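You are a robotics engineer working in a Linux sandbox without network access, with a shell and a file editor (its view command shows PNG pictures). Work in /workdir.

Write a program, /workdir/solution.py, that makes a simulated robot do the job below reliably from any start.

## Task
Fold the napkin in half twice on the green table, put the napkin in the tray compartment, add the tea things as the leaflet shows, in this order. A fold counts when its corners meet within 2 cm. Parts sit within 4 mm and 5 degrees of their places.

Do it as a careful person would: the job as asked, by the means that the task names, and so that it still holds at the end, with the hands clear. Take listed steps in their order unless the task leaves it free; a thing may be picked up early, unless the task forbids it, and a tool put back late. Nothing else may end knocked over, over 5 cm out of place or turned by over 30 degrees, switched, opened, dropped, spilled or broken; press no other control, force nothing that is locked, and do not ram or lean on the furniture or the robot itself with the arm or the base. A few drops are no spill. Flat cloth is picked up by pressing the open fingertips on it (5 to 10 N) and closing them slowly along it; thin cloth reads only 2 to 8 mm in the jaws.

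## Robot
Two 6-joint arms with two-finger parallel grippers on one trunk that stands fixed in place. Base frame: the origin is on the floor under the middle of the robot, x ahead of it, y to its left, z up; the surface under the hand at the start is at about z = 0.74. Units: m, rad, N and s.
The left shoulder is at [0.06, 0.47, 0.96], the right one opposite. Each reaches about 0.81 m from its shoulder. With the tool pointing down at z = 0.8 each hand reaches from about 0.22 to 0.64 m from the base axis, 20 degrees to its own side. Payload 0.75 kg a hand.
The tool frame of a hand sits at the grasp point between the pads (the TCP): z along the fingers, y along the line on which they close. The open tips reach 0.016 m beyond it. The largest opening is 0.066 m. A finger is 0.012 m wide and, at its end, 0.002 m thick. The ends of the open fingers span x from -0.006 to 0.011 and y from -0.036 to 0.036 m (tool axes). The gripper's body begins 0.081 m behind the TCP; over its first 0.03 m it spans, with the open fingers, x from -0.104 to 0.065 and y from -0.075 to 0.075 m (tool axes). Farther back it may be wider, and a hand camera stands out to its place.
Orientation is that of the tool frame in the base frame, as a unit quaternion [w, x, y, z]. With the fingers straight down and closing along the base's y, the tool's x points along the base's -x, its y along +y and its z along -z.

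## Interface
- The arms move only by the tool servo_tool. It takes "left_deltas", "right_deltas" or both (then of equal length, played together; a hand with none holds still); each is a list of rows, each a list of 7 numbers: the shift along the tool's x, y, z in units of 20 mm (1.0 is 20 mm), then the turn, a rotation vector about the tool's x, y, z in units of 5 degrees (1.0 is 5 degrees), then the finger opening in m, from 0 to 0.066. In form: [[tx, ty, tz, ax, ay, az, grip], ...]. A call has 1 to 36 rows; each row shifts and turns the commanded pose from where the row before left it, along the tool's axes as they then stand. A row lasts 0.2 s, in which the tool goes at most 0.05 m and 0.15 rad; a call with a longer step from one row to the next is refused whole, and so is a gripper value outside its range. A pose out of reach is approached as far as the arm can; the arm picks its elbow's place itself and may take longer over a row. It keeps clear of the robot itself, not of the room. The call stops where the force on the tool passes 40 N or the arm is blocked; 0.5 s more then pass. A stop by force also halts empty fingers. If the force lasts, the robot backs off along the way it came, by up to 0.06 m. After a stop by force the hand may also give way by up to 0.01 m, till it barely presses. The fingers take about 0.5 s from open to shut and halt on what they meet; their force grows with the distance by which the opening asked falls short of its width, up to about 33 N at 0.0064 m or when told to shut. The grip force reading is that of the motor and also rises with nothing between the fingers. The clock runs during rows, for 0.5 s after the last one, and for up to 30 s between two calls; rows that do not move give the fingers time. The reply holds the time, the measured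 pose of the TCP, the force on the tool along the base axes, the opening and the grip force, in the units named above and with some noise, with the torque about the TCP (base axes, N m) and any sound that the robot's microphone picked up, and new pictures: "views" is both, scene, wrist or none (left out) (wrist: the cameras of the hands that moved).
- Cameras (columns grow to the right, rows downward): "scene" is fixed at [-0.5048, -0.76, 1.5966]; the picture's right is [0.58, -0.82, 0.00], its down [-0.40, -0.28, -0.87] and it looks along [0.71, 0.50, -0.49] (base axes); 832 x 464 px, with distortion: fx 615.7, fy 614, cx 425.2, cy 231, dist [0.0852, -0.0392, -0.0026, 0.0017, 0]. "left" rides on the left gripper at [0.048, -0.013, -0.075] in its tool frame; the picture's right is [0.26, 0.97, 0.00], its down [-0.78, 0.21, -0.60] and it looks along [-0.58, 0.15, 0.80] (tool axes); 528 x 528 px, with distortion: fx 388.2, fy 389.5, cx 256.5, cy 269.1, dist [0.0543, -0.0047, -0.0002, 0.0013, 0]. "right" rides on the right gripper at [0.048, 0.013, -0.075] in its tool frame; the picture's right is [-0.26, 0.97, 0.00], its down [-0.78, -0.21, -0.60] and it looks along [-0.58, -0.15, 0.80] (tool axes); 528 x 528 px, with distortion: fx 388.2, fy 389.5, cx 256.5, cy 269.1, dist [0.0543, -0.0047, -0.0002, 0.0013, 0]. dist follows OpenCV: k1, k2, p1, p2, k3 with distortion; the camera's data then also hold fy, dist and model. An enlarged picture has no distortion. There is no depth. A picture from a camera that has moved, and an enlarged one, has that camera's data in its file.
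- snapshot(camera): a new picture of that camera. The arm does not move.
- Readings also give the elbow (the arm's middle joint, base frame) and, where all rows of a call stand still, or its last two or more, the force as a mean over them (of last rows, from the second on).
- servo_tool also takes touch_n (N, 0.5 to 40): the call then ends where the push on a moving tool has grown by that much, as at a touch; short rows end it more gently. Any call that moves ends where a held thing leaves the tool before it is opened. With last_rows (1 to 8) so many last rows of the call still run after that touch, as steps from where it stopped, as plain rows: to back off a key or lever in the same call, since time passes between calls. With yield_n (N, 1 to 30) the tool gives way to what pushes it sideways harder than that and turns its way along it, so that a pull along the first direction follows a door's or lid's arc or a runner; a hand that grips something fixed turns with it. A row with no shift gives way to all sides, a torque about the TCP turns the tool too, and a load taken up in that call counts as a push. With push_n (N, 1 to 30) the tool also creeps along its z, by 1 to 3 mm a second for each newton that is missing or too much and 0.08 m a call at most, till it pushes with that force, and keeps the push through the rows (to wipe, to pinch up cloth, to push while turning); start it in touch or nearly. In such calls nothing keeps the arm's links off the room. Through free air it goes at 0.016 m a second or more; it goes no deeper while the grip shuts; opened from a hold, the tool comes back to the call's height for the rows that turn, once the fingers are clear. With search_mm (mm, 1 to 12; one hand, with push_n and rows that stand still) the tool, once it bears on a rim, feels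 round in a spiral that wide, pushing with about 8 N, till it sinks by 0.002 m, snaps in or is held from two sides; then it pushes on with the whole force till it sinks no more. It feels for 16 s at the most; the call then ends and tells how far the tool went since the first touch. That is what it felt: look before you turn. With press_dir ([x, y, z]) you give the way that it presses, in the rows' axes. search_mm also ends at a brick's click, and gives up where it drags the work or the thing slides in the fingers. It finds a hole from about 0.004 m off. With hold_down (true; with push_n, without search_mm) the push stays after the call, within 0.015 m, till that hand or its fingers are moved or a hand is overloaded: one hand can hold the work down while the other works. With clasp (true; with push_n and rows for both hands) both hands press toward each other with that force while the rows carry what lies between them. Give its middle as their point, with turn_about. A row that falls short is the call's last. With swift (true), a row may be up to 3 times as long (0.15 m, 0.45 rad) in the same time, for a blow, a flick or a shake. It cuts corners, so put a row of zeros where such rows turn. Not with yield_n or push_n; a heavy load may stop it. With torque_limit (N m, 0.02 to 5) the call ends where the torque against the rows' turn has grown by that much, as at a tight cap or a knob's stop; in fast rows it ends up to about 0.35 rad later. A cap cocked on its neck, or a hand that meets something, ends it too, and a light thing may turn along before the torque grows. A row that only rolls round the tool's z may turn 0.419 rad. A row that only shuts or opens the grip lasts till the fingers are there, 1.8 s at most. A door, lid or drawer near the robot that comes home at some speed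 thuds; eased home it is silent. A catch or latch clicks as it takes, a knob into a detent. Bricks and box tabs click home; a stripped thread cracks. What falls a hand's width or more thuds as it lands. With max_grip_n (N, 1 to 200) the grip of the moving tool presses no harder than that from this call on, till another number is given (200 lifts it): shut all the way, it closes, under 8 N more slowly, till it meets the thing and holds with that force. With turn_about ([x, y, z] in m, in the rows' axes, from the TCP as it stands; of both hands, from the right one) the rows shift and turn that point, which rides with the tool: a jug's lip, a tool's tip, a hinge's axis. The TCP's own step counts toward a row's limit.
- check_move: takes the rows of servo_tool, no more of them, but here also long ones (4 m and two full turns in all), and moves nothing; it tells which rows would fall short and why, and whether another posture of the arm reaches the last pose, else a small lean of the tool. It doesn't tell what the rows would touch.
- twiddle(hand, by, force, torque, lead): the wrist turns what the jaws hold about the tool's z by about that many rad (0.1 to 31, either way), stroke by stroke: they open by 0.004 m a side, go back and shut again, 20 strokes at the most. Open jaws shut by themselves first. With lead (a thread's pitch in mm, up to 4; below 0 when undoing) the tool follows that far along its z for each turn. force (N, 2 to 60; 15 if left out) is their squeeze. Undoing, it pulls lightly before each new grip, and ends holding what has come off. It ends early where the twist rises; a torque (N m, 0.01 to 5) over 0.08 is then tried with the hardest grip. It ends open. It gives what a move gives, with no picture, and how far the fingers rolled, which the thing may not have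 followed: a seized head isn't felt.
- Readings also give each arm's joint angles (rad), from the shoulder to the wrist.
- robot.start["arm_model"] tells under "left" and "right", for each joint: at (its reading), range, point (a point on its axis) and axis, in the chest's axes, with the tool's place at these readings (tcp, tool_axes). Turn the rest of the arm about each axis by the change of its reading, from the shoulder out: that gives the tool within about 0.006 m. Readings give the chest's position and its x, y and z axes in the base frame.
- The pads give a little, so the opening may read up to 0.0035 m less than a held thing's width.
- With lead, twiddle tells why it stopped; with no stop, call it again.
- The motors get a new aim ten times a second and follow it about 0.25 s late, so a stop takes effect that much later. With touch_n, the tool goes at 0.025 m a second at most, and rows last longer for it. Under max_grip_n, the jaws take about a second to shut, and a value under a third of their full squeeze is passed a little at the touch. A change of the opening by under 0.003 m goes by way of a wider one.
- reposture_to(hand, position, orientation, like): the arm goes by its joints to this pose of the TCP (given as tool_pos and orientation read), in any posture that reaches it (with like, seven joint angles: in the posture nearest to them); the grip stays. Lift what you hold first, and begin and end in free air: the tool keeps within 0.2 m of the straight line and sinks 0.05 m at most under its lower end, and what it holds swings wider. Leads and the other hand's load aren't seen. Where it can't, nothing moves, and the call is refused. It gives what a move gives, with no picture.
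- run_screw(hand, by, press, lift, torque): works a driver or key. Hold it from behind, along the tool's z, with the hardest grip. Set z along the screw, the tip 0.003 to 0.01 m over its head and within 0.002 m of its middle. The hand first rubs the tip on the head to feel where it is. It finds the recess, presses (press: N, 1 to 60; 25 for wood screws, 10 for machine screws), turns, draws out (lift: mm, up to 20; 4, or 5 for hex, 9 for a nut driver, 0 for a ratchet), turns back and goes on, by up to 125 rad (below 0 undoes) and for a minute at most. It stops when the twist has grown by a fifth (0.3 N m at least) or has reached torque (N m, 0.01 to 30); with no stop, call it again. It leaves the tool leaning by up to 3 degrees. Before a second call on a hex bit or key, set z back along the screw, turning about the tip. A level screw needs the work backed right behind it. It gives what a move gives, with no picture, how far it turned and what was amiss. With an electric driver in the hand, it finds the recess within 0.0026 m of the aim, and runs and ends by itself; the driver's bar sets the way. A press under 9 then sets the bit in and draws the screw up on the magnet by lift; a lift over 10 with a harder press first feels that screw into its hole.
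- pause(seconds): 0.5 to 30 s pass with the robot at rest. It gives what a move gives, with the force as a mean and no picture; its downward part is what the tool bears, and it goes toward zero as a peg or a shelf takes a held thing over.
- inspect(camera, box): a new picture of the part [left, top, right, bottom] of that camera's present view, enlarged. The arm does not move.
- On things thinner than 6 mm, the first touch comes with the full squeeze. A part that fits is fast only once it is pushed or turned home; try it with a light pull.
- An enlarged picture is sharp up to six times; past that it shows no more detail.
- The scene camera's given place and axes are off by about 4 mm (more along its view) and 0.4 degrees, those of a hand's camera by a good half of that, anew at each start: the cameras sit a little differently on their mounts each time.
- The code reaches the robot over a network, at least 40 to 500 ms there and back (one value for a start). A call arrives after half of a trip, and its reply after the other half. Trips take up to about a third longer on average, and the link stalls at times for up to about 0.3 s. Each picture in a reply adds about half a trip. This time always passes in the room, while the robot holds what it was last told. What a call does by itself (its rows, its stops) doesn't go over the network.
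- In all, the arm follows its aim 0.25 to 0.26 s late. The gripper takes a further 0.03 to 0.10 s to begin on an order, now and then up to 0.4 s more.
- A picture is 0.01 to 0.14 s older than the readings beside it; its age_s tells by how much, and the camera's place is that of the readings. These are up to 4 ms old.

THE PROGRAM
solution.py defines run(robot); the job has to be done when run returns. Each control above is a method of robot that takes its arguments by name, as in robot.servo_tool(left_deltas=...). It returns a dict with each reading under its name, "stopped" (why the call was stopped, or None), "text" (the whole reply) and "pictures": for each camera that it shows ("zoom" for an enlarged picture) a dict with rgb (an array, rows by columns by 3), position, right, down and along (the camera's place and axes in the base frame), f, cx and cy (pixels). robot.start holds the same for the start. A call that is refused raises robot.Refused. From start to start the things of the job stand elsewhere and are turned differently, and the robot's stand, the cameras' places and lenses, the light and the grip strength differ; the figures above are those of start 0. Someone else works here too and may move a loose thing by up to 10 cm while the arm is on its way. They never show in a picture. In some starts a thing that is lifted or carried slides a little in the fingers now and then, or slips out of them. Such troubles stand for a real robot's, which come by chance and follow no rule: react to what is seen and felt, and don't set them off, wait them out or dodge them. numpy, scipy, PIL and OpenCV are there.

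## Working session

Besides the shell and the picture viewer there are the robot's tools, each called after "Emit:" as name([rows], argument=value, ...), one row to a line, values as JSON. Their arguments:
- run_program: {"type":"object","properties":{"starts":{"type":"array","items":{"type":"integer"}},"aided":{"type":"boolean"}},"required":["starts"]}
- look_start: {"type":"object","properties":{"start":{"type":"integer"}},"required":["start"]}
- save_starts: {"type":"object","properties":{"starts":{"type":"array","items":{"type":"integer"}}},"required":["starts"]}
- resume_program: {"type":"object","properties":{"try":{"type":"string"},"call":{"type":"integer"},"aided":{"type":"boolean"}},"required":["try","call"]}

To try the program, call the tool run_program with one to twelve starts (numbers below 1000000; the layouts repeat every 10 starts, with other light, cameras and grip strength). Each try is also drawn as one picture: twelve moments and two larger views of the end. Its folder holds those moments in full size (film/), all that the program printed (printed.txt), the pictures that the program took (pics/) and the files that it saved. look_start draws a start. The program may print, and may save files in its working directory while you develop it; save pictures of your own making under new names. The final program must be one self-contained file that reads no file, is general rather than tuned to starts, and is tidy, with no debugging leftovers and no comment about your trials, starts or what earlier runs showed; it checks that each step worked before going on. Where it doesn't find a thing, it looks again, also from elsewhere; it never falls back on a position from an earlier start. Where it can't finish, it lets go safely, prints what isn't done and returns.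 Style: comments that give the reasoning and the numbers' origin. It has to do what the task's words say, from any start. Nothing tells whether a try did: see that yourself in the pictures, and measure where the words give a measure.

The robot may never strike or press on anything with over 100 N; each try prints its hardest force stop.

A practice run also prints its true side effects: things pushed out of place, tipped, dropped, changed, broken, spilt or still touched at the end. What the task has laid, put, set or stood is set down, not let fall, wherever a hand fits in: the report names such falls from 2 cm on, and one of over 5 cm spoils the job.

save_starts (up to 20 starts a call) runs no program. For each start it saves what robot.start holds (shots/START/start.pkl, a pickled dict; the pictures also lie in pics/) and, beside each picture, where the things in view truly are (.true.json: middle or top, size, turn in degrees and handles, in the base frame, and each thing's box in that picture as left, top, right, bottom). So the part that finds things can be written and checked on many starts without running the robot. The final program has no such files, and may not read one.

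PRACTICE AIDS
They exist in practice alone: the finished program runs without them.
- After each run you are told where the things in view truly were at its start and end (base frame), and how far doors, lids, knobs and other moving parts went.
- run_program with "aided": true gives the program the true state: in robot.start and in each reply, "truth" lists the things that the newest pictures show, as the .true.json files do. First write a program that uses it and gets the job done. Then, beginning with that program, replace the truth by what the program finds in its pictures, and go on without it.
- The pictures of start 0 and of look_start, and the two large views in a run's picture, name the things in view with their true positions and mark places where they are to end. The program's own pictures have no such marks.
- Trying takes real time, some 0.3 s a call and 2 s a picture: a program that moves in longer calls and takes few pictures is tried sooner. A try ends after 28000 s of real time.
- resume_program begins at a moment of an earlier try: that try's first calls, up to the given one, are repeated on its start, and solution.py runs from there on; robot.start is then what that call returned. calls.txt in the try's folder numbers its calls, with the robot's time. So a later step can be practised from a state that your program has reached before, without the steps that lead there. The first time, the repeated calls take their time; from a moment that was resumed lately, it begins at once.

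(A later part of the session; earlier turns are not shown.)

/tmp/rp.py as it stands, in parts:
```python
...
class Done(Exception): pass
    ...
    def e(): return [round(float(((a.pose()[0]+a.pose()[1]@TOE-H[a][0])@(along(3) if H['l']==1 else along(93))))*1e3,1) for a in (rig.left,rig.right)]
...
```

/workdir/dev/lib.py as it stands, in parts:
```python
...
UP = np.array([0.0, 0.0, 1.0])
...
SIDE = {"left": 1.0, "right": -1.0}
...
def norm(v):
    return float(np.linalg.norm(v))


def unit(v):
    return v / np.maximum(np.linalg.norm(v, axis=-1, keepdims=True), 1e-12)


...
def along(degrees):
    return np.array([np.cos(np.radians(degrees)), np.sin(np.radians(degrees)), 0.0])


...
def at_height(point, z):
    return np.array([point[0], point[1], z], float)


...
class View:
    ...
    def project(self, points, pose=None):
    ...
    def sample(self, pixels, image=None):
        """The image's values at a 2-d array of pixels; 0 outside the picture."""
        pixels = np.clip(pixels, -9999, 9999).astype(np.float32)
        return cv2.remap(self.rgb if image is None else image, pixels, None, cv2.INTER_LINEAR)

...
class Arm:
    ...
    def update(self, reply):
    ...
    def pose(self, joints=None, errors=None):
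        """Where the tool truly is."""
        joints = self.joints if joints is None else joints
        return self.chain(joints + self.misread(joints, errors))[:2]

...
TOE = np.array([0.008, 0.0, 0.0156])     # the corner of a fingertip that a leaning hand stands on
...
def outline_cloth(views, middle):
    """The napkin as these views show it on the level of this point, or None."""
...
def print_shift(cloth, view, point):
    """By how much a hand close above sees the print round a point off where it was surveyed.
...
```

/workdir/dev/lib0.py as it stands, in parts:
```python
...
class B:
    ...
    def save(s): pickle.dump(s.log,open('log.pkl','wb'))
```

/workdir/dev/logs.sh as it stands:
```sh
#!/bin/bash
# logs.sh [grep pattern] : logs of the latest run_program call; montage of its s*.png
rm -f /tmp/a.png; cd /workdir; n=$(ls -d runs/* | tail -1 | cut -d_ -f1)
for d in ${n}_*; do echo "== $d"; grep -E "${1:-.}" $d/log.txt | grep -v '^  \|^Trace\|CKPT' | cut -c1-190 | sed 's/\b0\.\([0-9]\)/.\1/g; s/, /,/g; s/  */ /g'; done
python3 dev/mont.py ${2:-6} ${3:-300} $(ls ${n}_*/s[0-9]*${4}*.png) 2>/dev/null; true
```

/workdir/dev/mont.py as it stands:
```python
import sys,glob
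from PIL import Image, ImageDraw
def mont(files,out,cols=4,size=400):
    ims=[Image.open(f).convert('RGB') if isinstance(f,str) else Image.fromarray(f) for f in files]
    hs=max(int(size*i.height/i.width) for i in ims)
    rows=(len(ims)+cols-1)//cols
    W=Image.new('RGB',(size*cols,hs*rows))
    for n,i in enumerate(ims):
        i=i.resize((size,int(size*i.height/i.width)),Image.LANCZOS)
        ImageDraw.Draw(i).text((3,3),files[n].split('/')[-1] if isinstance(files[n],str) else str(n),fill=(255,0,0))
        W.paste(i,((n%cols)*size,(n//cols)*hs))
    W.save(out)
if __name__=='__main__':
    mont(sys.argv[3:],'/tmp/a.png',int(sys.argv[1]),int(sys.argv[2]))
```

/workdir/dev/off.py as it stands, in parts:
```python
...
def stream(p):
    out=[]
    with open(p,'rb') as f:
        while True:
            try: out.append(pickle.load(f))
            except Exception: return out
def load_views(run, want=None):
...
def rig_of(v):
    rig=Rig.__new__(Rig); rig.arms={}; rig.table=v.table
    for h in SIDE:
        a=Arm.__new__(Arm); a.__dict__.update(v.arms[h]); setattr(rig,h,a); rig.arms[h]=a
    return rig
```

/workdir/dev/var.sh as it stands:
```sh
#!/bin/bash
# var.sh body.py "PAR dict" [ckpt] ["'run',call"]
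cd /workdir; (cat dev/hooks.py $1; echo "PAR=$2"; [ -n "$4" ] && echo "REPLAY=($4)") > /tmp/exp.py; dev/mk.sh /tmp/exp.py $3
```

```bash
cd /workdir/dev; cat src/e_tray.py src/h_run.py; cat e30b.py; cat hooks.py; cat mk.sh; cat /tmp/t16.py
```

```text
# ---------------------------------------------------------------- the tray

TRAY_SIZE = np.array([0.34, 0.25])
TRAY_RIM, TRAY_FLOOR = 0.024, 0.006      # heights above the table
# Places from the tray's middle, x toward the recesses, measured in pictures from above.
COMPARTMENT, COMPARTMENT_SIDE = (-0.048, 0.0), 0.23
RECESSES = {"left recess": (0.118, 0.085), "middle recess": (0.118, 0.0), "right recess": (0.118, -0.08)}


class Tray:
    """The tray's middle on the table, its heading, and the view that showed it there."""

    def __init__(self, middle, heading, view):
        self.middle, self.heading, self.view = middle, heading, view

    def point(self, place, height=0.0):
        return self.middle + place[0] * along(self.heading) + place[1] * along(self.heading + 90) + height * UP

    def place(self, points):
        return (points - self.middle) @ np.array([along(self.heading), along(self.heading + 90)]).T

    def distance(self, points):
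        """How far points lie outside the tray, seen from above; below 0 inside."""
        return (np.abs(self.place(points)) - TRAY_SIZE / 2).max(-1)


def largest_patch(mask):
    """The outline of the largest connected patch, as cells; None if there is none to speak of."""
    contours = cv2.findContours(mask.astype(np.uint8), cv2.RETR_EXTERNAL, cv2.CHAIN_APPROX_NONE)[0]
    return max((c[:, 0] for c in contours if cv2.contourArea(c) > 500), key=cv2.contourArea, default=None)


def find_tray(rig, before=None):
    """Look for the tray with the right hand, from elsewhere each time it isn't seen whole."""
    arm = rig.right
    sweep = [at_height(arm.shoulder + 0.43 * along(angle), rig.table) for angle in (20, 0, 45, -20)]
    around = before.middle if before else sweep.pop(0)
    for heading in (10, -15, 35, 10, -15, 35):
        rig.go({arm: [arm.stretched(around - 0.12 * along(heading) + 0.265 * UP, attitude(heading, -10))]},
               speed=0.2, grip=OPEN, rest=2)
        view = rig.look(arm.name)
        grid = Grid(around + TRAY_RIM * UP, 0.4, 0.002)
        pixels = view.project(grid.points())
        patch = largest_patch(view.sample(pixels, coloured(view, "wood")) > 0.5)
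        if patch is None:
            around = sweep.pop(0) if sweep else around
            continue
        cell, size, angle = cv2.minAreaRect(patch)
        around = at_height(grid.point(cell), rig.table)
        if np.abs(np.sort(size)[::-1] * grid.step - TRAY_SIZE).max() < 0.02:
            # The empty recesses lie in shade, which tells the tray's two ends apart.
            def shade(tray):
                rims = np.array([tray.point(place, TRAY_RIM) for place in RECESSES.values()])[:, None]
                inner, outer = (view.sample(view.project(rims + r * ring(24)), view.logs) for r in (0.021, 0.038))
                return np.median(outer - inner)
            heading = angle + 90 * (size[0] < size[1])
            both = [Tray(around, wrap(heading + back), view) for back in (0, 180)]
            return min(both, key=lambda t: abs(wrap(t.heading - before.heading)) if before else -shade(t))
    raise Trouble("the tray was not found")


# ---------------------------------------------------------------- the job

def clear_hands(rig, tea):
    """Set down whatever is held, and take the hands away."""
    if tea:
        tea.let_go()
        tea.name = None
        for arm in rig.arms.values():
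            tea.to_lookout(arm)
        return
    poses = {arm: arm.pose() for arm in rig.arms.values()}
    pinching = {arm: pose for arm, pose in poses.items() if arm.grip < 0.01}
    rig.press(poses, 0)
    if pinching:                 # the fingertips come down to the level of the tray's rim
        rig.move({arm: [(at_height(p, min(p[2], rig.table + 0.042)), r)] for arm, (p, r) in pinching.items()}, 0.05)
        rig.fingers(pinching, 0.02, max_grip_n=200)
    rig.go({arm: [arm.stretched(at_height(p, max(p[2], rig.table + 0.1)) + [0, 0.1 * SIDE[arm.name] * k, 0.07 * k], r)
                  for k in (0, 1)] for arm, (p, r) in poses.items()})
    rig.park()


def run(robot):
    rig, tea = Rig(robot), None
    steps = ["fold the napkin twice", "put the napkin in the tray"]
    try:
        cloth = fold_napkin(rig, calibrate(rig))
        steps.pop(0)
        # Where the napkin was folded, the table is then free, and both hands reach it.
        tea = TeaSet(rig, stow_napkin(rig, cloth), np.array([cloth.middle[0] - 0.03, 0, rig.table]))
        steps.pop(0)
        for name in LEAFLET:
            tea.add(name)
        tea.check_all()
        for name in tea.missing():
            tea.add(name)
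        print("The napkin is folded and in the tray, and so are the tea things.")
    except (Trouble, robot.Refused) as why:
        steps += [f"add the {name}" for name in (tea.missing() if tea else LEAFLET)]
        print(f"Stopped: {why}. Not done: {', '.join(steps) or 'the last look'}.")
    try:
        clear_hands(rig, tea)
    except (Trouble, robot.Refused) as why:
        print(f"The hands could not be taken away: {why}.")
def CC(): return (np.array(REC.truth['napkin']['own_corners'])-[0,0,.74])*1e3
def ST(tag,holds=()):
    c=CC(); LOG('ST',tag,' '.join('%.1f/%.0f'%(a.width*1e3,a.squeeze) for a in holds),' | '.join('%d,%d,%d'%tuple(x) for x in c[[3,0,1,2]].round()),'=%d'%np.linalg.norm(c[:,None]-c,axis=2).max())
def neat(rig,A,B,heading):
    arm=rig.right; ahead,left=along(heading),along(heading+90); d,i=PAR.get('d',.014),PAR.get('i',.004)
    a,b=A-d*ahead-i*left,B-i*ahead-d*left; m=(a+b)/2; h=bearing(a-b)-90
    axes=attitude(h,max(15,arm.least_lean([m+.03*UP+.01*along(h)],h))); w=norm(a-b)-.003
    rig.go({arm:[arm.stretched(m+.05*UP,axes,TOE)]},grip=w); rig.go({arm:[on_toe(m+.014*UP,axes)]},speed=.1,rest=1)
    rig.trim({arm:on_toe(m+.007*UP,axes)},.001,3); rig.move({arm:[on_toe(m,axes)]},speed=.03,free=False)
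    rig.press([arm],PAR.get('F',5)); ST('down',[arm]); SAVE('s%03d_a'%REC.n,rig.look('right').rgb)
    rig.fingers([arm],w-PAR.get('k',.8)*norm(A-B),rows=2,rest=0); ST('closed',[arm]); SAVE('s%03d_b'%REC.n,rig.look('right').rgb)
    rig.press([arm],0); rig.go({arm:[arm.stretched(m+.05*UP,axes,TOE)]},speed=.06,rest=1); ST('up'); SAVE('s%03d_c'%REC.n,rig.look('right').rgb)
def main(robot):
    rig,ex=RESTORE(STATE); rig.park(rig.left); ST('start')
    for _ in range(PAR.get('n',2)):
        c=np.array(REC.truth['napkin']['own_corners']); s=c[:,1]-c[:,0]; c[:,2]=rig.table+(TRAY_FLOOR if 'tray' in ex else 0)
        neat(rig,c[s.argmax()]+PAR['off'],c[s.argmin()]+PAR['off'],PAR['h'])
def CORN(tag=''):
    t=REC.truth.get('napkin')
    if t:
        C=np.array(t['own_corners']); LOG(tag,'TRUE',C.mean(0),'top',t['top_z'],'d01,02,03,12,13,23',(1000*np.linalg.norm(C[:,None]-C,axis=2)[np.triu_indices(4,1)]).round(),((C-C.mean(0))[:,:2]*1e3).round().astype(int).tolist())
def TOPS(views,c,tag,half=0.2):
    g=Grid(c,half,half/300); L=[v.from_above(g) for v in views]; im=L[-1][0].copy(); im[~L[-1][1]]=L[0][0][~L[-1][1]]
    SAVE('s%03d_%s'%(REC.n,tag),np.rot90(im,1)[:,::-1])
_fc=find_cloth
def find_cloth(rig,around):
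    c=_fc(rig,around); CORN(); 
    if c.folds()!=0: TOPS(c.views,c.middle,'cloth',0.12 if c.folds()==2 else 0.2)
    CKPT('n%d'%REC.n,rig,middle=c.middle); return c
_ft=find_tray
def find_tray(rig,*a):
    t=_ft(rig,*a); CORN('tray'); TOPS([t.view],t.middle,'tray'); CKPT('n%d'%REC.n,rig,tray=(t.middle,t.heading)); return t
def WATCH(rig,tag,c,hands=('left',),scene=True):
    if scene: SAVE('s%03d_%s'%(REC.n,tag),rig.look('scene',np.array(c)+UP*0.04,0.17).rgb)
    for h in hands: SAVE('s%03d_%s'%(REC.n,tag+h[0]),rig.look(h).rgb)
    C=np.array(REC.truth['napkin']['own_corners']); T=np.array([a.pose()[0]+a.pose()[1]@TOE for a in (rig.left,rig.right)])
    LOG(tag,'tips',((T-[0,0,.74])*1e3).round().astype(int).tolist(),'C',((C-[0,0,.74])*1e3).round().astype(int).tolist())
TN=dict(zip(SHAPES,['pink tea beaker','steel tea strainer','panda lid','green tea caddy','yellow sugar pot','yellow sugar lid']))
def TRUE(name):
    t=REC.truth[TN[name]]; T=REC.truth['bamboo tea tray']; return 'T %s %s tilt %s yaw %s tray %s %s'%(name,((np.array(t['centre'])-T['centre'])*1e3).round().astype(int).tolist(),t.get('tilt'),t.get('yaw'),T['centre'][:2],T.get('yaw'))
def WATCH2(rig,name,c,tag):
    if not PAR.get('watch'): return
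    SAVE('s%03d_%s'%(REC.n,tag),rig.look('scene',c+0.02*UP,0.09).rgb); LOG(tag,TRUE(name))
_rf=refit
def refit(view,shape,pose,spread,others=()):
    r=_rf(view,shape,pose,spread,others); view.dbg=None; fit_shape(view,shape,r[0],[1e-5]*6,others,.002)
    im=view.drawn=getattr(view,'drawn',view.rgb.copy())
    if view.dbg:
        for e,g in zip(*view.dbg[:2]): cv2.circle(im,tuple(int(x) for x in e.round()),2,(0,0,255) if g else (255,0,0),-1)
    cv2.imwrite('f%03d.jpg'%view.n,np.clip(im,0,255).astype(np.uint8)[...,::-1])
    nm={id(s):n for n,s in SHAPES.items()}
    with open('fits.pkl','ab') as f: _pk.dump((view.n,'/'.join(x.name for x in _tb.extract_stack()[-3:-1]),nm[id(shape)],pose,spread,[(nm[id(s)],p) for s,p in others],r),f)
    return r
#!/bin/bash
# usage: mk.sh experiment.py [checkpoint file]
cd /workdir; cat dev/src/*.py > dev/lib.py; cat dev/lib.py dev/dbg.py $1 > solution.py
[ -n "$2" ] && echo "STATE='$(cat $2)'" >> solution.py
python3 -m py_compile solution.py
exec(open('/workdir/dev/off.py').read())
import re
for pre in sys.argv[1:]:
 for d in sorted(glob.glob('/workdir/runs/%s*'%pre)):
  L=open(d+'/log.txt').read(); N=lambda k:[int(x) for x in re.findall(r'\[(\d+) \d+s\] '+k,L)]; o=d[14:17]+d[23:]
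  for ns,z in (([N('cloth')[-1]-1,N('cloth')[-1]],0),(N('stowed')[-1:],TRAY_FLOOR)):
    if not ns: continue
    V=load_views(d,lambda x:x['n'] in ns); t=V[-1].truth['napkin']; C=np.array(t['own_corners'])
    c=outline_cloth(V,at_height(t['centre'],V[0].table+z)); P=c.outline; P=P[np.linalg.norm(P-P[(P@along(c.heading+45)).argmax()],axis=1)<.06]
    A,B=(P[np.argsort(P@along(c.heading+a))[-3:]].mean(0) for a in (68,22)); s=C[:,1]-C[:,0]; a,b=C[s.argmax()],C[s.argmin()]; f=lambda v:'%3d,%3d'%tuple((v[:2]*1e3).round())
    o+=' || h%3d seen %2d true %2d A %s B %s'%(c.heading,norm(A-B)*1e3,norm(a-b)*1e3,f(A-a),f(B-b))
  print(o)
```

```bash
cd /workdir/dev; cat dbg.py; cat e29b.py; cat e18b.py; cat stages.py stage3.py
```

```text
# ======== development harness (not part of the final program)
import pickle as _pk, base64 as _b64, zlib as _zl, time as _tm, traceback as _tb, sys as _sys
np.set_printoptions(precision=4, suppress=True, linewidth=200)
class Rec:
    def __init__(s, robot):
        s._r = robot; s.start = robot.start; s.Refused = robot.Refused; s.n = 0; s.truth = {}; s.clock = 0
        s._old = []
        if globals().get('REPLAY'):
            with open('/workdir/runs/%s/calls.pkl' % REPLAY[0], 'rb') as f: s._old = [_pk.load(f) for _ in range(REPLAY[1] + 1)]
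            s.start = s._undump(0)
        s._f = open('calls.pkl', 'wb'); s._dump(('start', {}, dict(s.start))); s._see(s.start)
    def _undump(s, n):
        r = dict(s._old[n][2]); r['pictures'] = {k: {**p, 'rgb': cv2.imdecode(p['rgb'], 1)} for k, p in r['pictures'].items()}; return r
    def live(s): return s.n + 1 >= len(s._old)
    def _dump(s, x):
        n, kw, r = x; r = dict(r)
        r['pictures'] = {k: {**p, 'rgb': cv2.imencode('.png', p['rgb'])[1]} for k, p in (r.get('pictures') or {}).items()}
        _pk.dump((n, kw, r), s._f); s._f.flush()
    def _see(s, r):
        for t in r.get('truth') or []: s.truth[t['name']] = t
        s.clock = r.get('clock', s.clock)
    def __getattr__(s, name):
        def f(**kw):
            if s.live(): r = getattr(s._r, name)(**kw)
            else:
                o = s._old[s.n + 1]; r = s._undump(s.n + 1)
                assert o[0] == name and all(np.shape(o[1].get(k)) == np.shape(v) and np.allclose(o[1][k], v, atol=2e-3) for k, v in kw.items() if 'deltas' in k), 'replay differs at %d' % (s.n + 1)
            s.n += 1; s._dump((name, kw, r)); s._see(r); s.last = r
            if r.get('stopped'): LOG('STOPPED', r['stopped'])
            for l in r['text'].split('\n'):
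                if 'sound' in l or 'heard' in l: LOG('SOUND', l)
            return r
        return f
REC = None; _lf = None
def LOG(*a):
    global _lf
    _lf = _lf or open('log.txt', 'w')
    print('[%d %.0fs]' % (REC.n, REC.clock), *a, file=_lf); _lf.flush()
def NOTE(*a):
    a=[round(float(x),4) if isinstance(x,(float,np.floating)) else x for x in a]
    (LOG if REC else print)(*a)
def _plain(o, skip): return {k: v for k, v in o.__dict__.items() if k not in skip}
def CKPT(name, rig, **extra):
    d = dict(rig=_plain(rig, ('robot', 'left', 'right', 'arms', 'scene', 'go')), left=rig.left.__dict__, right=rig.right.__dict__, extra=extra,
             scene={**_plain(rig.scene, ('rgb', 'clear', 'logs', 'hues')), 'shape': rig.scene.rgb.shape}, n=REC.n, truth=REC.truth)
    open('ckpt_%s.txt' % name, 'w').write(_b64.b64encode(_zl.compress(_pk.dumps(d))).decode()); LOG('CKPT', name)
def RESTORE(text):
    d = _pk.loads(_zl.decompress(_b64.b64decode(text)))
    while REC.n < d['n']: REC.n += 1; REC._dump(('pad', {}, {}))
    REC.truth = {**d.get('truth', {}), **({} if REC._old else REC.truth)}
    rig = Rig.__new__(Rig); rig.__dict__.update(d['rig']); rig.robot = REC; rig.arms = {}
    for h in SIDE:
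        a = Arm.__new__(Arm); a.__dict__.update(d[h]); setattr(rig, h, a); rig.arms[h] = a
    rig.scene = View.__new__(View); rig.scene.__dict__.update(d['scene']); rig.scene.rgb = np.zeros(d['scene']['shape'], np.float32)
    return rig, d['extra']
_look = Rig.look
def _look2(self, *a, **k):
    v = _look(self, *a, **k); v.n = REC.n
    d = _plain(v, ('rgb', 'clear', 'logs', 'hues')); d.update(white=self.white.get(v.camera), table=self.table, truth=dict(REC.truth), caller=[f.name for f in _tb.extract_stack()[-5:-1]],
        arms={h: dict(x.__dict__) for h, x in self.arms.items()})
    with open('views.pkl', 'ab') as f: _pk.dump(d, f)
    return v
Rig.look = _look2
_settle = Arm.settle
def _settle2(a):
    miss = a.chain(a.joints)[0] - a.chain(a.goal)[0] if hasattr(a, 'goal') else np.zeros(3)
    _settle(a)
    if REC:
        with open('settle.pkl', 'ab') as f: _pk.dump((REC.n, a.name, a.joints, a.aim, a.ahead, a.bias, a.chain(a.joints)[2][2], miss), f)
Arm.settle = _settle2
def SAVE(name, img): cv2.imwrite(name + '.png', np.clip(img, 0, 255).astype(np.uint8)[..., ::-1])
_run = run
def run(robot):
    global REC
    REC = Rec(robot); t0 = _tm.time()
    try: main(REC)
    except Exception: LOG(_tb.format_exc()); print(_tb.format_exc()[-150:])
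    LOG('real time', _tm.time() - t0, 'cpu', _tm.process_time())
def NOTE2(*a): pass
_add=TeaSet.add
def add(tea,n):
    _add(tea,n); LOG(TRUE(n)); CKPT('n%d'%REC.n,tea.rig,tray=(tea.tray.middle,tea.tray.heading),things=tea.things,done=tea.done,middle=tea.middle)
TeaSet.add=add
def main(robot): _run(robot); CORN('end')
def main(robot):
    rig=Rig(robot); m=calibrate(rig)
    c=fold_napkin(rig,m); stow_napkin(rig,c)
exec(open('/workdir/dev/off.py').read())
import re
f=lambda v:','.join('%3d'%round(x) for x in v[:2])
for pre in sys.argv[1:]:
 for d in sorted(glob.glob('/workdir/runs/%s*'%pre)):
  calls=stream(d+'/calls.pkl'); L=open(d+'/log.txt').read()
  def C(n):
    while True:
      t=[t for t in calls[n][2].get('truth') or [] if t['name']=='napkin']
      if t: return (np.array(t[0]['own_corners'])-[0,0,.74])*1e3
      n-=1
  N=lambda k:[int(x) for x in re.findall(r'\[(\d+) \d+s\] '+k,L)]
  cl,pi,up,st=N('cloth'),N('pinch'),N('up'),N('stowed')
  W=lambda n:'%.1f,%.1f'%tuple(1e3*calls[n][2][h+'_grip_width'] for h in SIDE)
  o=d[14:17]+d[23:]
  try:
    c=C(cl[1]); o+=' F1 %s |%s'%(f(c[3]-c[0]),f(c[2]-c[1]))
    p=[n for n in pi if n<up[1]][-1]; g=C(p)-c; o+=' gath '+' '.join('%d'%abs(g[k,1]) for k in (3,0,1,2))+' w %s up %s'%(W(p),W(up[1]))
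    for n in [cl[2]]+st[-1:]:
      c=C(n); o+=' || %s |%s |%s =%2d'%(f(c[3]-c[0]),f(c[2]-c[1]),f((c[0]+c[3]-c[1]-c[2])/2),np.linalg.norm(c[:,None]-c,axis=2).max())
  except IndexError: pass
  print(o)
exec(open('/workdir/dev/off.py').read())
import re
for pre in sys.argv[1:]:
 for d in sorted(glob.glob('/workdir/runs/%s*'%pre)):
  try:
    calls=stream(d+'/calls.pkl'); L=open(d+'/log.txt').read()
    def C(n):
      while True:
        t=[t for t in calls[n][2].get('truth') or [] if t['name']=='napkin']
        if t: return (np.array(t[0]['own_corners'])-[0,0,.74])*1e3
        n-=1
    N=lambda k:[int(x) for x in re.findall(r'\[(\d+) \d+s\] '+k,L)]
    cl,up=N('cloth'),N('up'); p=[n for n in N('pinch') if n<up[1]][-1]
    W=lambda n,h:'%.1f/%2d'%(1e3*calls[n][2][h+'_grip_width'],calls[n][2][h+'_grip_force'])
    a,g,b=C(cl[1]),C(p),C(cl[2]); s=lambda c:np.array([c[0,1]-c[3,1],c[2,1]-c[1,1]]); sb=np.array([b[0,1]-b[3,1],b[1,1]-b[2,1]])
    print(d[14:17]+d[23:],'R',W(up[0],'right'),W(p-1,'right'),W(p,'right'),W(up[1],'right'),'Fz %2d'%calls[p-1][2]['right_force'][2],'y %3d'%(calls[p][2]['right_tool_pos'][1]*1e3-calls[p-3][2]['right_tool_pos'][1]*1e3),'slip@pinch %3d %3d'%tuple(s(g)-s(a)),'later %3d %3d'%tuple(sb-s(g)),'=%d'%np.linalg.norm(b[:,None]-b,axis=2).max())
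  except Exception as e: pass
```

```bash
cd /workdir; python3 dev/stages.py 054; dev/var.sh dev/e30b.py "dict(off=np.array([-.002,0,0]),h=-1)" runs/054_start44/ckpt_n69.txt
```

```text
05440 F1  -4, -2 | -3, -2 gath 47 39 33 33 w 2.3,2.0 up 2.3,2.3 ||   0, -9 |  0, -1 | -3,  1 = 9 ||   2,-11 |  0,  0 | -2, -2 =11
05441 F1  -6,  4 |  6,  4 gath 39 40 40 41 w 2.1,2.1 up 2.1,2.1 ||  -4, -1 | 17,-11 |  6, -7 =20 ||   0, -5 | 12, -4 | 17,-16 =31
05442 F1  -3,  0 |  0,  0 gath 40 36 35 36 w 2.4,2.1 up 2.4,2.1 ||  -1, -6 |  7, -6 | -1, -2 = 9 ||  -1, -6 |  9, -4 | -2, -1 =10
05443 F1   0, -3 | -4, -3 gath 37 37 37 35 w 2.0,2.0 up 2.0,2.0 ||  -3, -5 |  0, -2 | -6,  4 = 9 ||   1, -8 |  0,  0 | -2,  1 = 8
05444 F1  -6,  2 |  4,  2 gath 44 41 34 35 w 2.0,2.0 up 2.0,2.0 ||  -6,  0 | 15,-13 |  4, -4 =19 ||   5,-14 | 17,-14 | 11,-11 =33
05445 F1 -12,  1 |-10,  1 gath 36 35 41 46 w 2.3,2.0 up 2.0,2.0 || -14,  0 | -3, -9 | -6,  4 =14 ||  -9, -9 | -1, -9 | -2, -4 =14
05446 F1  -2,  1 |  3,  1 gath 40 36 37 38 w 2.0,2.2 up 2.0,2.2 ||  -3, -3 | 15,-14 |  0,  0 =20 ||   1, -8 | 18,-11 |  4, -8 =21
05447 F1 289, 34 |281, 32 gath 82 50 21 7 w 2.1,2.7 up 2.1,2.6 || -13,  3 | -2,  4 |-30,318 =324 || -12,  0 | 18,-20 |  2, -1 =26
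05448 F1  -3, -1 |  0, -2 gath 38 36 37 38 w 2.2,2.0 up 2.2,2.0 ||   2, -7 |  5, -4 |  8,  2 =11
05449 F1  -1,  0 | -2, -1 gath 44 38 35 34 w 2.0,2.0 up 2.0,2.0 ||   1, -6 |  0, -3 | -4,  2 = 8 ||   5,-10 |  1, -4 | -4, -1 =11
```

Emit:
resume_program(try="054_start44", call=69, aided=true)

```text
start 44: the program ran to its end; ended at 173 s after 24 calls; force stops 0; side effects: none; picture: runs/055_start44/film.png
truly, at the start (base frame, m): napkin middle [0.474, 0.04, 0.74], its own corners [[0.306, 0.191, 0.74], [0.323, -0.128, 0.74], [0.642, -0.112, 0.74], [0.625, 0.208, 0.74]], 100% lying open; green table top [0.614, 0.0, 0.74], turned -90.0 degrees; tray compartment top [0.418, -0.315, 0.746], turned -90.0 degrees; pink tea beaker middle [0.71, 0.292, 0.785], turned -128.0 degrees; steel tea strainer middle [0.466, 0.376, 0.773], turned -95.0 degrees; panda lid middle [0.334, 0.383, 0.759], turned -76.0 degrees; green tea caddy middle [0.618, 0.296, 0.771], turned -114.0 degrees; yellow sugar pot middle [0.498, 0.294, 0.766], turned -117.0 degrees; yellow sugar lid middle [0.408, 0.267, 0.755], turned -85.0 degrees; bamboo tea tray middle [0.466, -0.315, 0.752], turned -90.0 degrees; pink sticker tin middle [0.384, 1.035, 0.748], turned -6.0 degrees; yellow crayon pack middle [0.524, 1.03, 0.748], turned 5.0 degrees
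truly, at the end (base frame, m): napkin middle [0.384, -0.022, 0.745], its own corners [[0.455, 0.043, 0.749], [0.437, 0.051, 0.743], [0.45, 0.05, 0.74], [0.448, 0.041, 0.752]], 20% lying open; green table top [0.614, 0.0, 0.74], turned -90.0 degrees; tray compartment top [0.418, -0.315, 0.746], turned -90.0 degrees; pink tea beaker middle [0.71, 0.292, 0.785], turned -128.0 degrees; panda lid middle [0.334, 0.383, 0.759], turned -76.0 degrees; green tea caddy middle [0.618, 0.296, 0.771], turned -114.0 degrees; yellow sugar lid middle [0.408, 0.267, 0.755], turned -85.0 degrees; bamboo tea tray middle [0.466, -0.315, 0.752], turned -90.0 degrees
```

```bash
cd /workdir; dev/logs.sh . 3 420
```

```text
== runs/055_start44
[70 142s] ST start 448,42,2 | 454,42,1 | 440,53,1 | 455,40,0 =19
[76 152s] ST down 30.9/0 450,43,5 | 455,44,3 | 441,55,4 | 457,42,0 =21
[78 154s] ST closed 15.0/0 446,42,9 | 452,43,11 | 439,53,1 | 449,47,0 =19
[81 158s] ST up 448,41,11 | 453,42,11 | 439,52,0 | 450,47,0 =20
[87 166s] ST down 28.2/0 448,41,10 | 453,42,11 | 439,52,0 | 451,47,0 =20
[89 168s] ST closed 14.1/0 445,44,11 | 454,44,8 | 438,50,2 | 448,50,0 =18
[92 172s] ST up 448,41,12 | 455,43,9 | 437,51,3 | 450,50,0 =20
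[93 172s] real time 146.32508945465088 cpu 1.125612283
```

View /tmp/a.png

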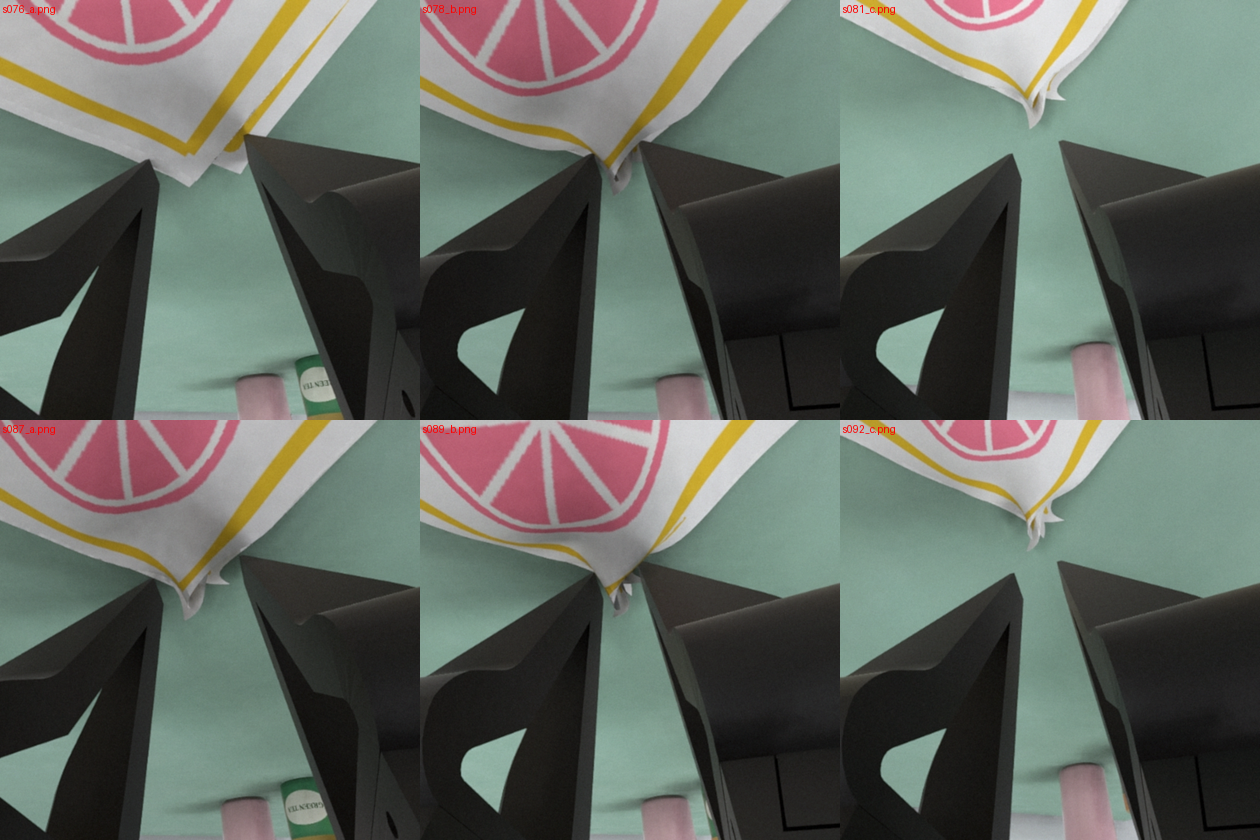

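```bash
cd /workdir; cat > dev/stage4.py <<'E'
exec(open('/workdir/dev/off.py').read())
import re
f=lambda v:','.join('%3d'%round(x) for x in v)
for pre in sys.argv[1:]:
 for d in sorted(glob.glob('/workdir/runs/%s*'%pre)):
  try:
    calls=stream(d+'/calls.pkl'); L=open(d+'/log.txt').read()
    def C(n):
      while True:
        t=[t for t in calls[n][2].get('truth') or [] if t['name']=='napkin']
        if t: return (np.array(t[0]['own_corners'])-[0,0,.74])*1e3
        n-=1
    N=lambda k:[int(x) for x in re.findall(r'\[(\d+) \d+s\] '+k,L)]
    up,dn=N('up')[1],N('down')[1]; p=[n for n in N('pinch') if n<up][-1]; c1=[n for n in N('cloth') if n<p][-1]; c2=[n for n in N('cloth') if n>dn][0]
    o=d[14:17]+d[23:]
    for i,j in ((2,1),(3,0)): o+=' || '+' |'.join(f((C(n)[i]-C(n)[j])[:3 if n==up else 2]) for n in (c1,p,up,dn,c2))
    c=C(c2); print(o,'=%d'%np.linalg.norm(c[:,None]-c,axis=2).max())
  except Exception as e: pass
E
python3 dev/stage4.py 054 053 052 051 050; ls runs | cut -d_ -f1 | uniq -c | tail -22 | tr '\n' ' '
```

```text
05440 ||  -3, -2 | -3, -2 | -2,-11, -2 |  0, -1 |  0, -1 ||  -4, -2 |  0,-10 |  2, -1, 12 |  0, -9 |  0, -9 =9
05441 ||   6,  4 |  8,  5 |  9,-10,  8 | 17,-11 | 17,-11 ||  -6,  4 | -9,  5 | -3,  1, -2 | -6,  0 | -4, -1 =20
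05442 ||   0,  0 |  1,  1 |  4,-23,  4 |  7, -6 |  7, -6 ||  -3,  0 | -3, -4 | -1, 12,  9 | -1, -7 | -1, -6 =9
05443 ||  -4, -3 | -5, -5 | -4,  0, -5 |  0, -2 |  0, -2 ||   0, -3 | -6, -3 | -1, 24,  9 | -3, -4 | -3, -5 =9
05444 ||   4,  2 |  6,  3 | 11,-11, 12 | 15,-14 | 15,-13 ||  -6,  2 | -5, -1 | -7, 18,  1 | -6,  0 | -6,  0 =19
05445 || -10,  1 | -5,  6 | -8,-14,  4 | -3, -8 | -3, -9 || -12,  1 |-14,  0 |-13, 20,  4 |-13,  0 |-14,  0 =14
05446 ||   3,  1 |  4,  2 |  9,-15, 11 | 15,-14 | 15,-14 ||  -2,  1 | -2, -3 | -1, 13,  5 | -3, -2 | -3, -3 =20
05447 ||  -2,  4 | -1,  4 |  5,-11, 18 | 14,-17 | 13,-19 || -13,  3 |-13,  2 |-13,  8,  0 |-12,  2 |-13,  4 =23
05448 ||   0, -2 |  1, -1 |  1, -9,  0 |  5, -4 |  5, -4 ||  -3, -1 | -2, -3 |  2,  1, 10 |  2, -8 |  2, -7 =11
05449 ||  -2, -1 | -1, -2 |  0, -1,  0 |  1, -3 |  0, -3 ||  -1,  0 |  1, -6 |  1,  7, 10 |  2, -7 |  1, -6 =8
05030 ||   5, -1 |  4, -1 |  7, -7,  2 | 10, -3 | 10, -2 ||   4, -1 |  6, -7 |  9,  9, 16 | 13,-13 | 12,-12 =16
05031 ||  -1, -3 | -2, -5 | -4, -4, -7 | -3,  2 | -2,  2 ||   5, -3 |  3, -5 |  8,  3, 14 |  8, -9 |  6, -8 =10
05032 ||  -8, -4 | -6, -3 |  7,-31, -3 |  0, -5 |  0, -4 ||  -1, -3 | -5, -1 | -2, -1,  5 | -2, -5 | -2, -4 =5
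05033 || -10, -8 |-10,-11 |-12,  0, -8 |-11,  4 |-11,  4 ||   3, -6 |  1, -5 |  6, 16, 15 |  7,-10 |  7,-12 =17
05034 ||  -3, -3 | -5, -9 | -8,  0, -8 | -4,  4 | -3,  3 ||   4, -3 |  1, -3 |  4,  5,  7 |  4, -6 |  3, -6 =9
05035 ||  -3, -1 | -3, -2 | -1, -2,  1 |  1, -4 |  2, -4 ||   0, -2 |  1, -8 |  7,  2, 15 |  8,-13 |  7,-13 =15
05036 ||   1,  1 |  2,  2 |  5, -1,  8 | 16,-15 | 17,-15 ||  -4,  1 | -5, -2 | -4,  1,  3 | -4, -4 | -4, -4 =22
05038 ||  -5, -1 | -6, -2 | -9, -5, -3 | -7, -1 | -5, -2 ||  -3, -1 | -3, -4 |  0, 22,  9 |  2, -9 |  1, -8 =9
      1 034       6 035       1 036       1 037       1 038       1 039       1 040       8 041       1 042       1 043       1 044       1 045       1 046       1 047       1 048       1 049       8 050       1 051       1 052       1 053      10 054       1 055 
```

```bash
cd /workdir; cat dev/off.py; sed -n 1,60p dev/src/d_see.py; grep -n "cloth\|match\|pinch\|up \|down " runs/054_start41/log.txt | cut -c1-150 | head -20; sed -n 20,45p runs/054_start41/calls.txt | cut -c1-120
```

```text
"""offline helpers: load a run"""
import pickle, glob, sys, os, json
sys.path.insert(0,'/workdir/dev')
for _f in sorted(glob.glob('/workdir/dev/src/*.py')): exec(compile(open(_f).read(),_f,'exec'))
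_lk=Rig.look
exec(open('/workdir/dev/dbg.py').read()); Rig.look=_lk
from mont import mont
def stream(p):
    out=[]
    with open(p,'rb') as f:
        while True:
            try: out.append(pickle.load(f))
            except Exception: return out
def load_views(run, want=None):
    calls=stream(run+'/calls.pkl'); out=[]
    for d in stream(run+'/views.pkl'):
        if want and not want(d): continue
        v=View.__new__(View); v.__dict__.update(d)
        p=list(calls[d['n']][2]['pictures'].values())[0]
        v.rgb=cv2.imdecode(p['rgb'],1).astype(np.float32)/(1 if d['white'] is None else d['white']); v.clear=np.ones(v.rgb.shape[:2],np.float32)
        v.balance(1.0); rig=rig_of(v)
        for a in rig.arms.values(): a.elbow=np.array(calls[d['n']][2].get(a.name+'_elbow',getattr(a,'elbow',a.shoulder+UP*0.3)))
        rig.mask_robot(v); out.append(v)
    return out
def rig_of(v):
    rig=Rig.__new__(Rig); rig.arms={}; rig.table=v.table
    for h in SIDE:
        a=Arm.__new__(Arm); a.__dict__.update(v.arms[h]); setattr(rig,h,a); rig.arms[h]=a
    return rig


# ---------------------------------------------------------------- seeing round things
#
# A colour is told by its hue, (log red/green, log blue/green) after white balance on the
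# napkin, which shade and exposure hardly change. The hues were measured in pictures.

HUES = {"grey": (0.0, 0.0), "table": (-0.19, -0.09), "pink": (0.20, 0.06), "gold": (0.13, -0.49),
        "yellow": (0.10, -0.74), "lime": (-0.32, -0.56), "green": (-0.62, -0.24), "wood": (0.27, -0.42)}

# Tones: weights on log red, green and blue whose sum falls on the way out across an outline.
# Glossy things mirror what is round them, so on most outlines any change of colour counts.
GREEN, DARK, ANY = (-0.8, 0.8, 0), (-0.3, -0.3, -0.3), (0, 0, 0)

# How far a rough pose may be off along x, y, z (m) and about them (rad).
STANDING = [0.01, 0.01, 0.001, 1e-4, 1e-4, 1e-4]
UPRIGHT = [0.01, 0.01, 0.01, 1e-4, 1e-4, 1e-4]
LOOSE = [0.004, 0.004, 0.004, 0.06, 0.06, 1e-4]
FALLEN = [0.02, 0.02, 0.004, 0.05, 0.05, 0.3]


def coloured(view, names):
    """1 for the pixels whose nearest hue is one of those named, else 0."""
    if names in ("dark", "bright"):
        dark = view.logs[..., 1] < np.percentile(view.logs[::4, ::4, 1], 70) - 0.6
        return np.float32(dark == (names == "dark"))
    if view.hues is None:
        hue = view.logs[..., ::2] - view.logs[..., 1:2]
        view.hues = np.argmin([((hue - np.float32(h)) ** 2).sum(2) for h in HUES.values()], 0)
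    return np.float32([name in names.split() for name in HUES])[view.hues]


def ring(count):
    angles = 2 * np.pi * (np.arange(count) + 0.5) / count
    return np.c_[np.cos(angles), np.sin(angles), np.zeros(count)]


class Shape:
    """A round thing, given in mm from the middle of its foot.

    drums: (radius or both radii, bottom, top, tone) of its parts; those with a tone show an
    outline. circles: (radius, height, tone) of lines seen from above. patches: (inner and outer
    radius, height, hues) of level rings by which it is recognised standing. grips: the (height,
    width) where the pads hold it, standing and fallen. fallen: its tilt and hues then.
    sure: a share of fitting outline midway between its own and that of things that look alike."""

    def __init__(self, drums, circles, patches=(), grips=((0, 0),), fallen=None, sure=0.55):
        self.drums = [(np.ones(2) * r / 1e3, np.array([a, b]) / 1e3, tone) for r, a, b, tone in drums]
        self.circles = [(r / 1e3, z / 1e3, tone) for r, z, tone in circles]
        self.patches = [(a / 1e3, b / 1e3, z / 1e3, hues) for a, b, z, hues in patches]
        self.grips, self.fallen, self.sure = np.array(grips) / 1e3, fallen, sure
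        self.radius, self.height = (max(np.max(part[k]) for part in self.drums + self.circles) for k in (0, 1))

    def points(self, pose):
        """For each drum, points round both its edges."""
        edges = [np.concatenate([r * ring(16) + z * UP for r, z in zip(*drum[:2])]) for drum in self.drums]
        return pose[0] + np.array(edges) @ pose[1].T

    def hides(self, points, eye, margin):
        """Which points the shape, grown by the margin, hides from the eye; all in its own frame."""
3:[25 43s] cloth [0.4761 0.0412 0.7402] 2.8426 0.3237 0.3226 0.9962 0
4:[28 49s] match left 0.9871 [-0.0002 -0.0002  0.    ]
5:[29 49s] match right 0.9866 [-0.0002  0.0002  0.    ]
6:[38 64s] pinch [(0.0018, 23.5), (0.0018, 23.0)]
7:[39 69s] up [(0.0018, 22.5), (0.0018, 22.9)]
8:[40 76s] down [(0.0018, 23.1), (0.0018, 22.7)]
11:[45 84s] cloth [0.3767 0.0055 0.7402] 3.6844 0.1513 0.325 0.981 1
12:[50 97s] match right 0.9732 [-0.0004 -0.0008  0.    ]
13:[51 97s] match left 0.9837 [0.0022 0.0006 0.    ]
14:[60 114s] pinch [(0.0021, 12.1), (0.0021, 12.9)]
15:[61 119s] up [(0.0021, 12.6), (0.0021, 12.7)]
16:[62 125s] down [(0.0021, 12.9), (0.0021, 12.8)]
19:[69 139s] cloth [ 0.372  -0.022   0.7402] 6.953 0.1496 0.1518 0.9032 2
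23:[74 152s] match right 0.91 [ 0.001  -0.0004  0.    ]
25:[84 168s] pinch [(0.0024, 10.5)]
26:[85 174s] down 0.0024 11.0
20 27.2 s snapshot
21 30.3 s servo_tool
22 30.7 s inspect
23 43.4 s servo_tool
24 43.7 s snapshot
25 44.3 s snapshot
26 46.9 s servo_tool
27 49.2 s servo_tool
28 49.6 s snapshot
29 50.2 s snapshot
30 51.9 s servo_tool
31 53.4 s servo_tool
32 54.7 s servo_tool
33 56.0 s servo_tool
34 57.4 s servo_tool
35 59.0 s servo_tool
36 61.3 s servo_tool
37 63.0 s servo_tool
38 64.5 s servo_tool
39 69.0 s servo_tool
40 76.0 s servo_tool
41 78.9 s servo_tool
42 81.2 s servo_tool
43 83.5 s servo_tool
44 83.9 s snapshot
45 84.5 s snapshot
```

```bash
cd /workdir; cat > /tmp/t17.py <<'E'
exec(open('/workdir/dev/off.py').read())
import re
NOTE=lambda *a:None
def stripe(view,cloth):
    """corners of the yellow stripe in one view"""
    L=[]
    for a in (0,90,180,270):
        n,t=along(cloth.heading+a),along(cloth.heading+a+90)
        s=np.linspace(-.135,.135,55); r=np.arange(.136,.158,.0004)
        P=cloth.middle+s[:,None,None]*t+r[None,:,None]*n; px=view.project(P)
        y=view.sample(px,view.logs); y=y[...,1]-y[...,2]; ok=view.sample(px,view.clear).min(1)>.99
        w=np.clip(y-0.5*y.max(1,keepdims=True),0,None); c=(w*r).sum(1)/np.maximum(w.sum(1),1e-9)
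        if ok.sum()<10: return None
        k=np.polyfit(s[ok],c[ok],1); e=np.abs(c-np.polyval(k,s)); ok&=e<max(.0006,2*np.median(e[ok])); k=np.polyfit(s[ok],c[ok],1)
        L.append(np.r_[(n-k[0]*t)[:2],-k[1]])
    C=[np.cross(L[i],L[(i+1)%4]) for i in range(4)]
    return np.array([cloth.middle+np.r_[c[:2]/c[2],0] for c in C])  # far-left, near-left, near-right, far-right
R=[]
for pre in sys.argv[1:]:
 for d in sorted(glob.glob('/workdir/runs/%s*'%pre)):
  L=open(d+'/log.txt').read(); N=lambda k:[int(x) for x in re.findall(r'\[(\d+) \d+s\] '+k,L)]
  calls=stream(d+'/calls.pkl')
  up=N('up')[0]; p=[n for n in N('pinch') if n<up][-1]; c0=[n for n in N('cloth') if n<p][-1]; c1=[n for n in N('cloth') if n>up][0]; m=[n for n in N('match') if c0<n<p]
  V={v.n:v for v in load_views(d,lambda x:x['n'] in [c0-1,c0,c1]+m)}
  cloth=outline_cloth([V[c0-1],V[c0]],at_height(V[c0].truth['napkin']['centre'],V[c0].table)); rig=rig_of(V[m[1]]); o=d[14:17]+d[23:]
  C=np.array(V[c1].truth['napkin']['own_corners']); h=unit(C[0]-C[1]); ah=np.cross(h,UP)
  row=[]
  for k,(name,arm) in enumerate(rig.arms.items()):
    pt=cloth.middle+SIDE[name]*(cloth.width/2-.045)*cloth.left; e=[]
    base=print_shift(cloth,V[m[k]],pt)
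    for v in (V[c0-1],V[c0]):
        S=stripe(v,cloth)
        if S is None: e.append(np.nan); continue
        H=cv2.getPerspectiveTransform(np.float32([[1,1],[-1,1],[-1,-1],[1,-1]]),np.float32(S[:,:2])); q=H@[0,SIDE[name]*.115/.147,1]; q=np.r_[q[:2]/q[2],pt[2]]
        import copy; c=copy.copy(cloth); c.views=[v]
        e.append((pt+base-q-print_shift(c,V[m[k]],pt))@cloth.ahead*1e3)
    T=[]
    for n in range(p-6,p+1):
        if calls[n][0]!='servo_tool': T.append(np.nan); continue
        arm.update(calls[n][2]); P,A=arm.pose(); T.append((P+A@TOE-pt-base)@cloth.ahead*1e3)
    o+=' | %s vis %4.1f %4.1f toe '%(name[0],*e)+' '.join('%4.1f'%t for t in T[2:]); row+=e+T
  x0,x1,y=(C[3]-C[0])@ah*1e3,(C[2]-C[1])@ah*1e3,(C[3]+C[2]-C[0]-C[1])@h*500
  print(o,'|| x %5.1f %5.1f y %4.1f'%(x0,x1,y)); R.append(row+[x0,x1,y])
np.save('/tmp/t17.npy',R)
E
python3 /tmp/t17.py 054 050 041
```

```text
05440 | l vis -0.2  2.0 toe  2.2  2.9  3.9  4.2  4.4 | r vis  0.8  0.2 toe  3.0  4.1  5.2  4.9  5.5 || x  -4.0  -3.0 y -2.0
05441 | l vis  0.4  3.9 toe  5.8  6.6  6.3  6.5  6.9 | r vis  0.7 -0.3 toe  2.5  4.0  3.5  3.8  4.5 || x  -5.8   6.1 y  4.0
05442 | l vis  0.1  2.3 toe  2.4  3.1  3.5  3.7  4.0 | r vis  0.8  0.1 toe  3.6  4.1  3.7  3.3  3.5 || x  -3.0   0.0 y  0.1
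05443 | l vis  0.5  4.3 toe  4.2  3.8  3.2  3.2  3.3 | r vis  0.6 -0.6 toe  2.7  2.4  2.6  2.9  3.3 || x  -0.1  -4.1 y -2.9
05444 | l vis  0.8  2.0 toe  4.5  5.4  5.0  5.0  4.7 | r vis  0.1 -0.3 toe  3.1  3.2  1.8  2.6  3.4 || x  -6.0   4.0 y  2.0
05445 | l vis  0.2  3.6 toe  4.1  4.9  4.5  4.5  4.8 | r vis  0.3 -0.8 toe  2.3  3.2  2.9  3.2  3.6 || x -12.0 -10.0 y  1.1
05446 | l vis  0.4  3.3 toe  3.3  2.5  1.6  1.4  1.3 | r vis  0.5 -0.3 toe  3.3  3.9  3.6  3.6  3.9 || x  -2.0   3.0 y  1.0
05447 | l vis  1.7  0.6 toe  3.9  3.4  2.8  2.9  3.0 | r vis -0.8 -0.7 toe  2.7  3.2  1.7  2.0  2.1 || x -12.7  -1.7 y  4.1
05448 | l vis  0.3  4.0 toe  2.3  2.7  2.3  2.3  2.4 | r vis  0.6 -0.4 toe  2.5  3.4  3.4  3.4  3.5 || x  -3.0  -0.1 y -1.4
05449 | l vis  0.4  3.1 toe  2.8  2.9  1.5  1.7  1.7 | r vis  0.6 -0.1 toe  2.0  2.4  2.7  2.6  2.6 || x  -1.0  -2.0 y -0.5
05030 | l vis  0.2  3.9 toe -1.3 -0.1 -0.5  0.1  0.4 | r vis  0.6 -0.4 toe -0.6 -0.6 -0.6 -0.9 -0.6 || x   3.9   4.9 y -1.3
05031 | l vis  0.1  2.8 toe -0.7  0.2  0.1  0.7  1.5 | r vis  0.4 -0.1 toe  0.8  1.4  1.1  1.0  2.0 || x   4.8  -1.2 y -3.1
05032 | l vis  0.4  4.7 toe  2.3  0.8  0.6  0.6  0.5 | r vis  0.2 -0.7 toe  0.5  0.7 -0.4 -0.1  1.0 || x  -1.1  -8.1 y -3.3
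05033 | l vis  0.4  2.4 toe -1.0 -0.1 -0.4 -0.5 -0.3 | r vis  0.5 -0.1 toe  1.8  2.4  2.8  2.6  2.8 || x   2.5 -10.7 y -6.7
05034 | l vis -0.1  2.7 toe  1.6  2.3  2.1  2.4  2.5 | r vis  0.3 -0.4 toe  0.1  0.2 -1.1 -1.0 -0.9 || x   3.9  -3.1 y -3.0
05035 | l vis  1.0  2.2 toe  2.4  1.3  1.1  0.7  0.8 | r vis  0.8  0.4 toe -0.2  0.6  1.8  1.4  1.3 || x   0.0  -3.0 y -1.5
05036 | l vis  0.4  3.6 toe  0.7  1.6  0.6  0.6  0.7 | r vis  0.5 -0.5 toe  0.3  1.3  1.2  1.9  2.1 || x  -4.0   1.0 y  1.1
05038 | l vis  0.8  3.3 toe  3.8  2.2  1.1  1.2  1.3 | r vis  0.0 -0.4 toe  0.9  0.8  1.1  0.7  1.0 || x  -3.0  -5.0 y -0.9
04110 | l vis  0.5  1.9 toe  2.8  2.7  2.7  3.1  2.8 | r vis  0.4  0.0 toe  2.4  1.1  0.6  1.8  1.5 || x  -2.0  -3.0 y -0.0
04120 | l vis  0.6  3.1 toe  2.5  2.4  1.2  1.2  1.2 | r vis  0.6  0.0 toe -1.5 -1.0  0.4  0.1 -0.1 || x  -3.9   5.0 y  4.0
04121 | l vis  0.5  2.0 toe  0.6  2.0  1.8  1.9  2.0 | r vis  0.6  0.2 toe -0.2  0.1 -0.4  0.7  0.3 || x  -4.9   5.1 y  3.0
04122 | l vis  0.4  1.9 toe  2.8  1.5 -0.0 -0.3  0.1 | r vis  0.4  0.2 toe -0.2 -0.1  0.2  0.2  0.2 || x  -2.8   6.2 y  3.4
04123 | l vis  0.3  4.5 toe  1.9 -0.3 -0.9 -0.3  0.8 | r vis  0.8 -0.1 toe -2.7 -0.7 -1.5 -1.5 -1.3 || x  -0.9   1.0 y  0.5
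04126 | l vis  0.4  0.7 toe  0.2  0.9  2.2  2.2  2.1 | r vis  0.4  0.2 toe -1.0  0.7  0.3  0.0  0.6 || x  -1.0   7.0 y  0.9
04127 | l vis -0.2  1.8 toe  3.2  4.2  3.6  3.6  3.8 | r vis  0.7  0.2 toe  1.6  1.4 -0.0  0.5  1.4 || x  -3.0  -1.0 y -1.0
04129 | l vis  0.5  3.1 toe  2.2  2.6  1.8  2.1  2.2 | r vis -0.1 -0.7 toe  0.7  0.9  0.8  1.0  1.6 || x  -4.0  -2.0 y  0.0
```

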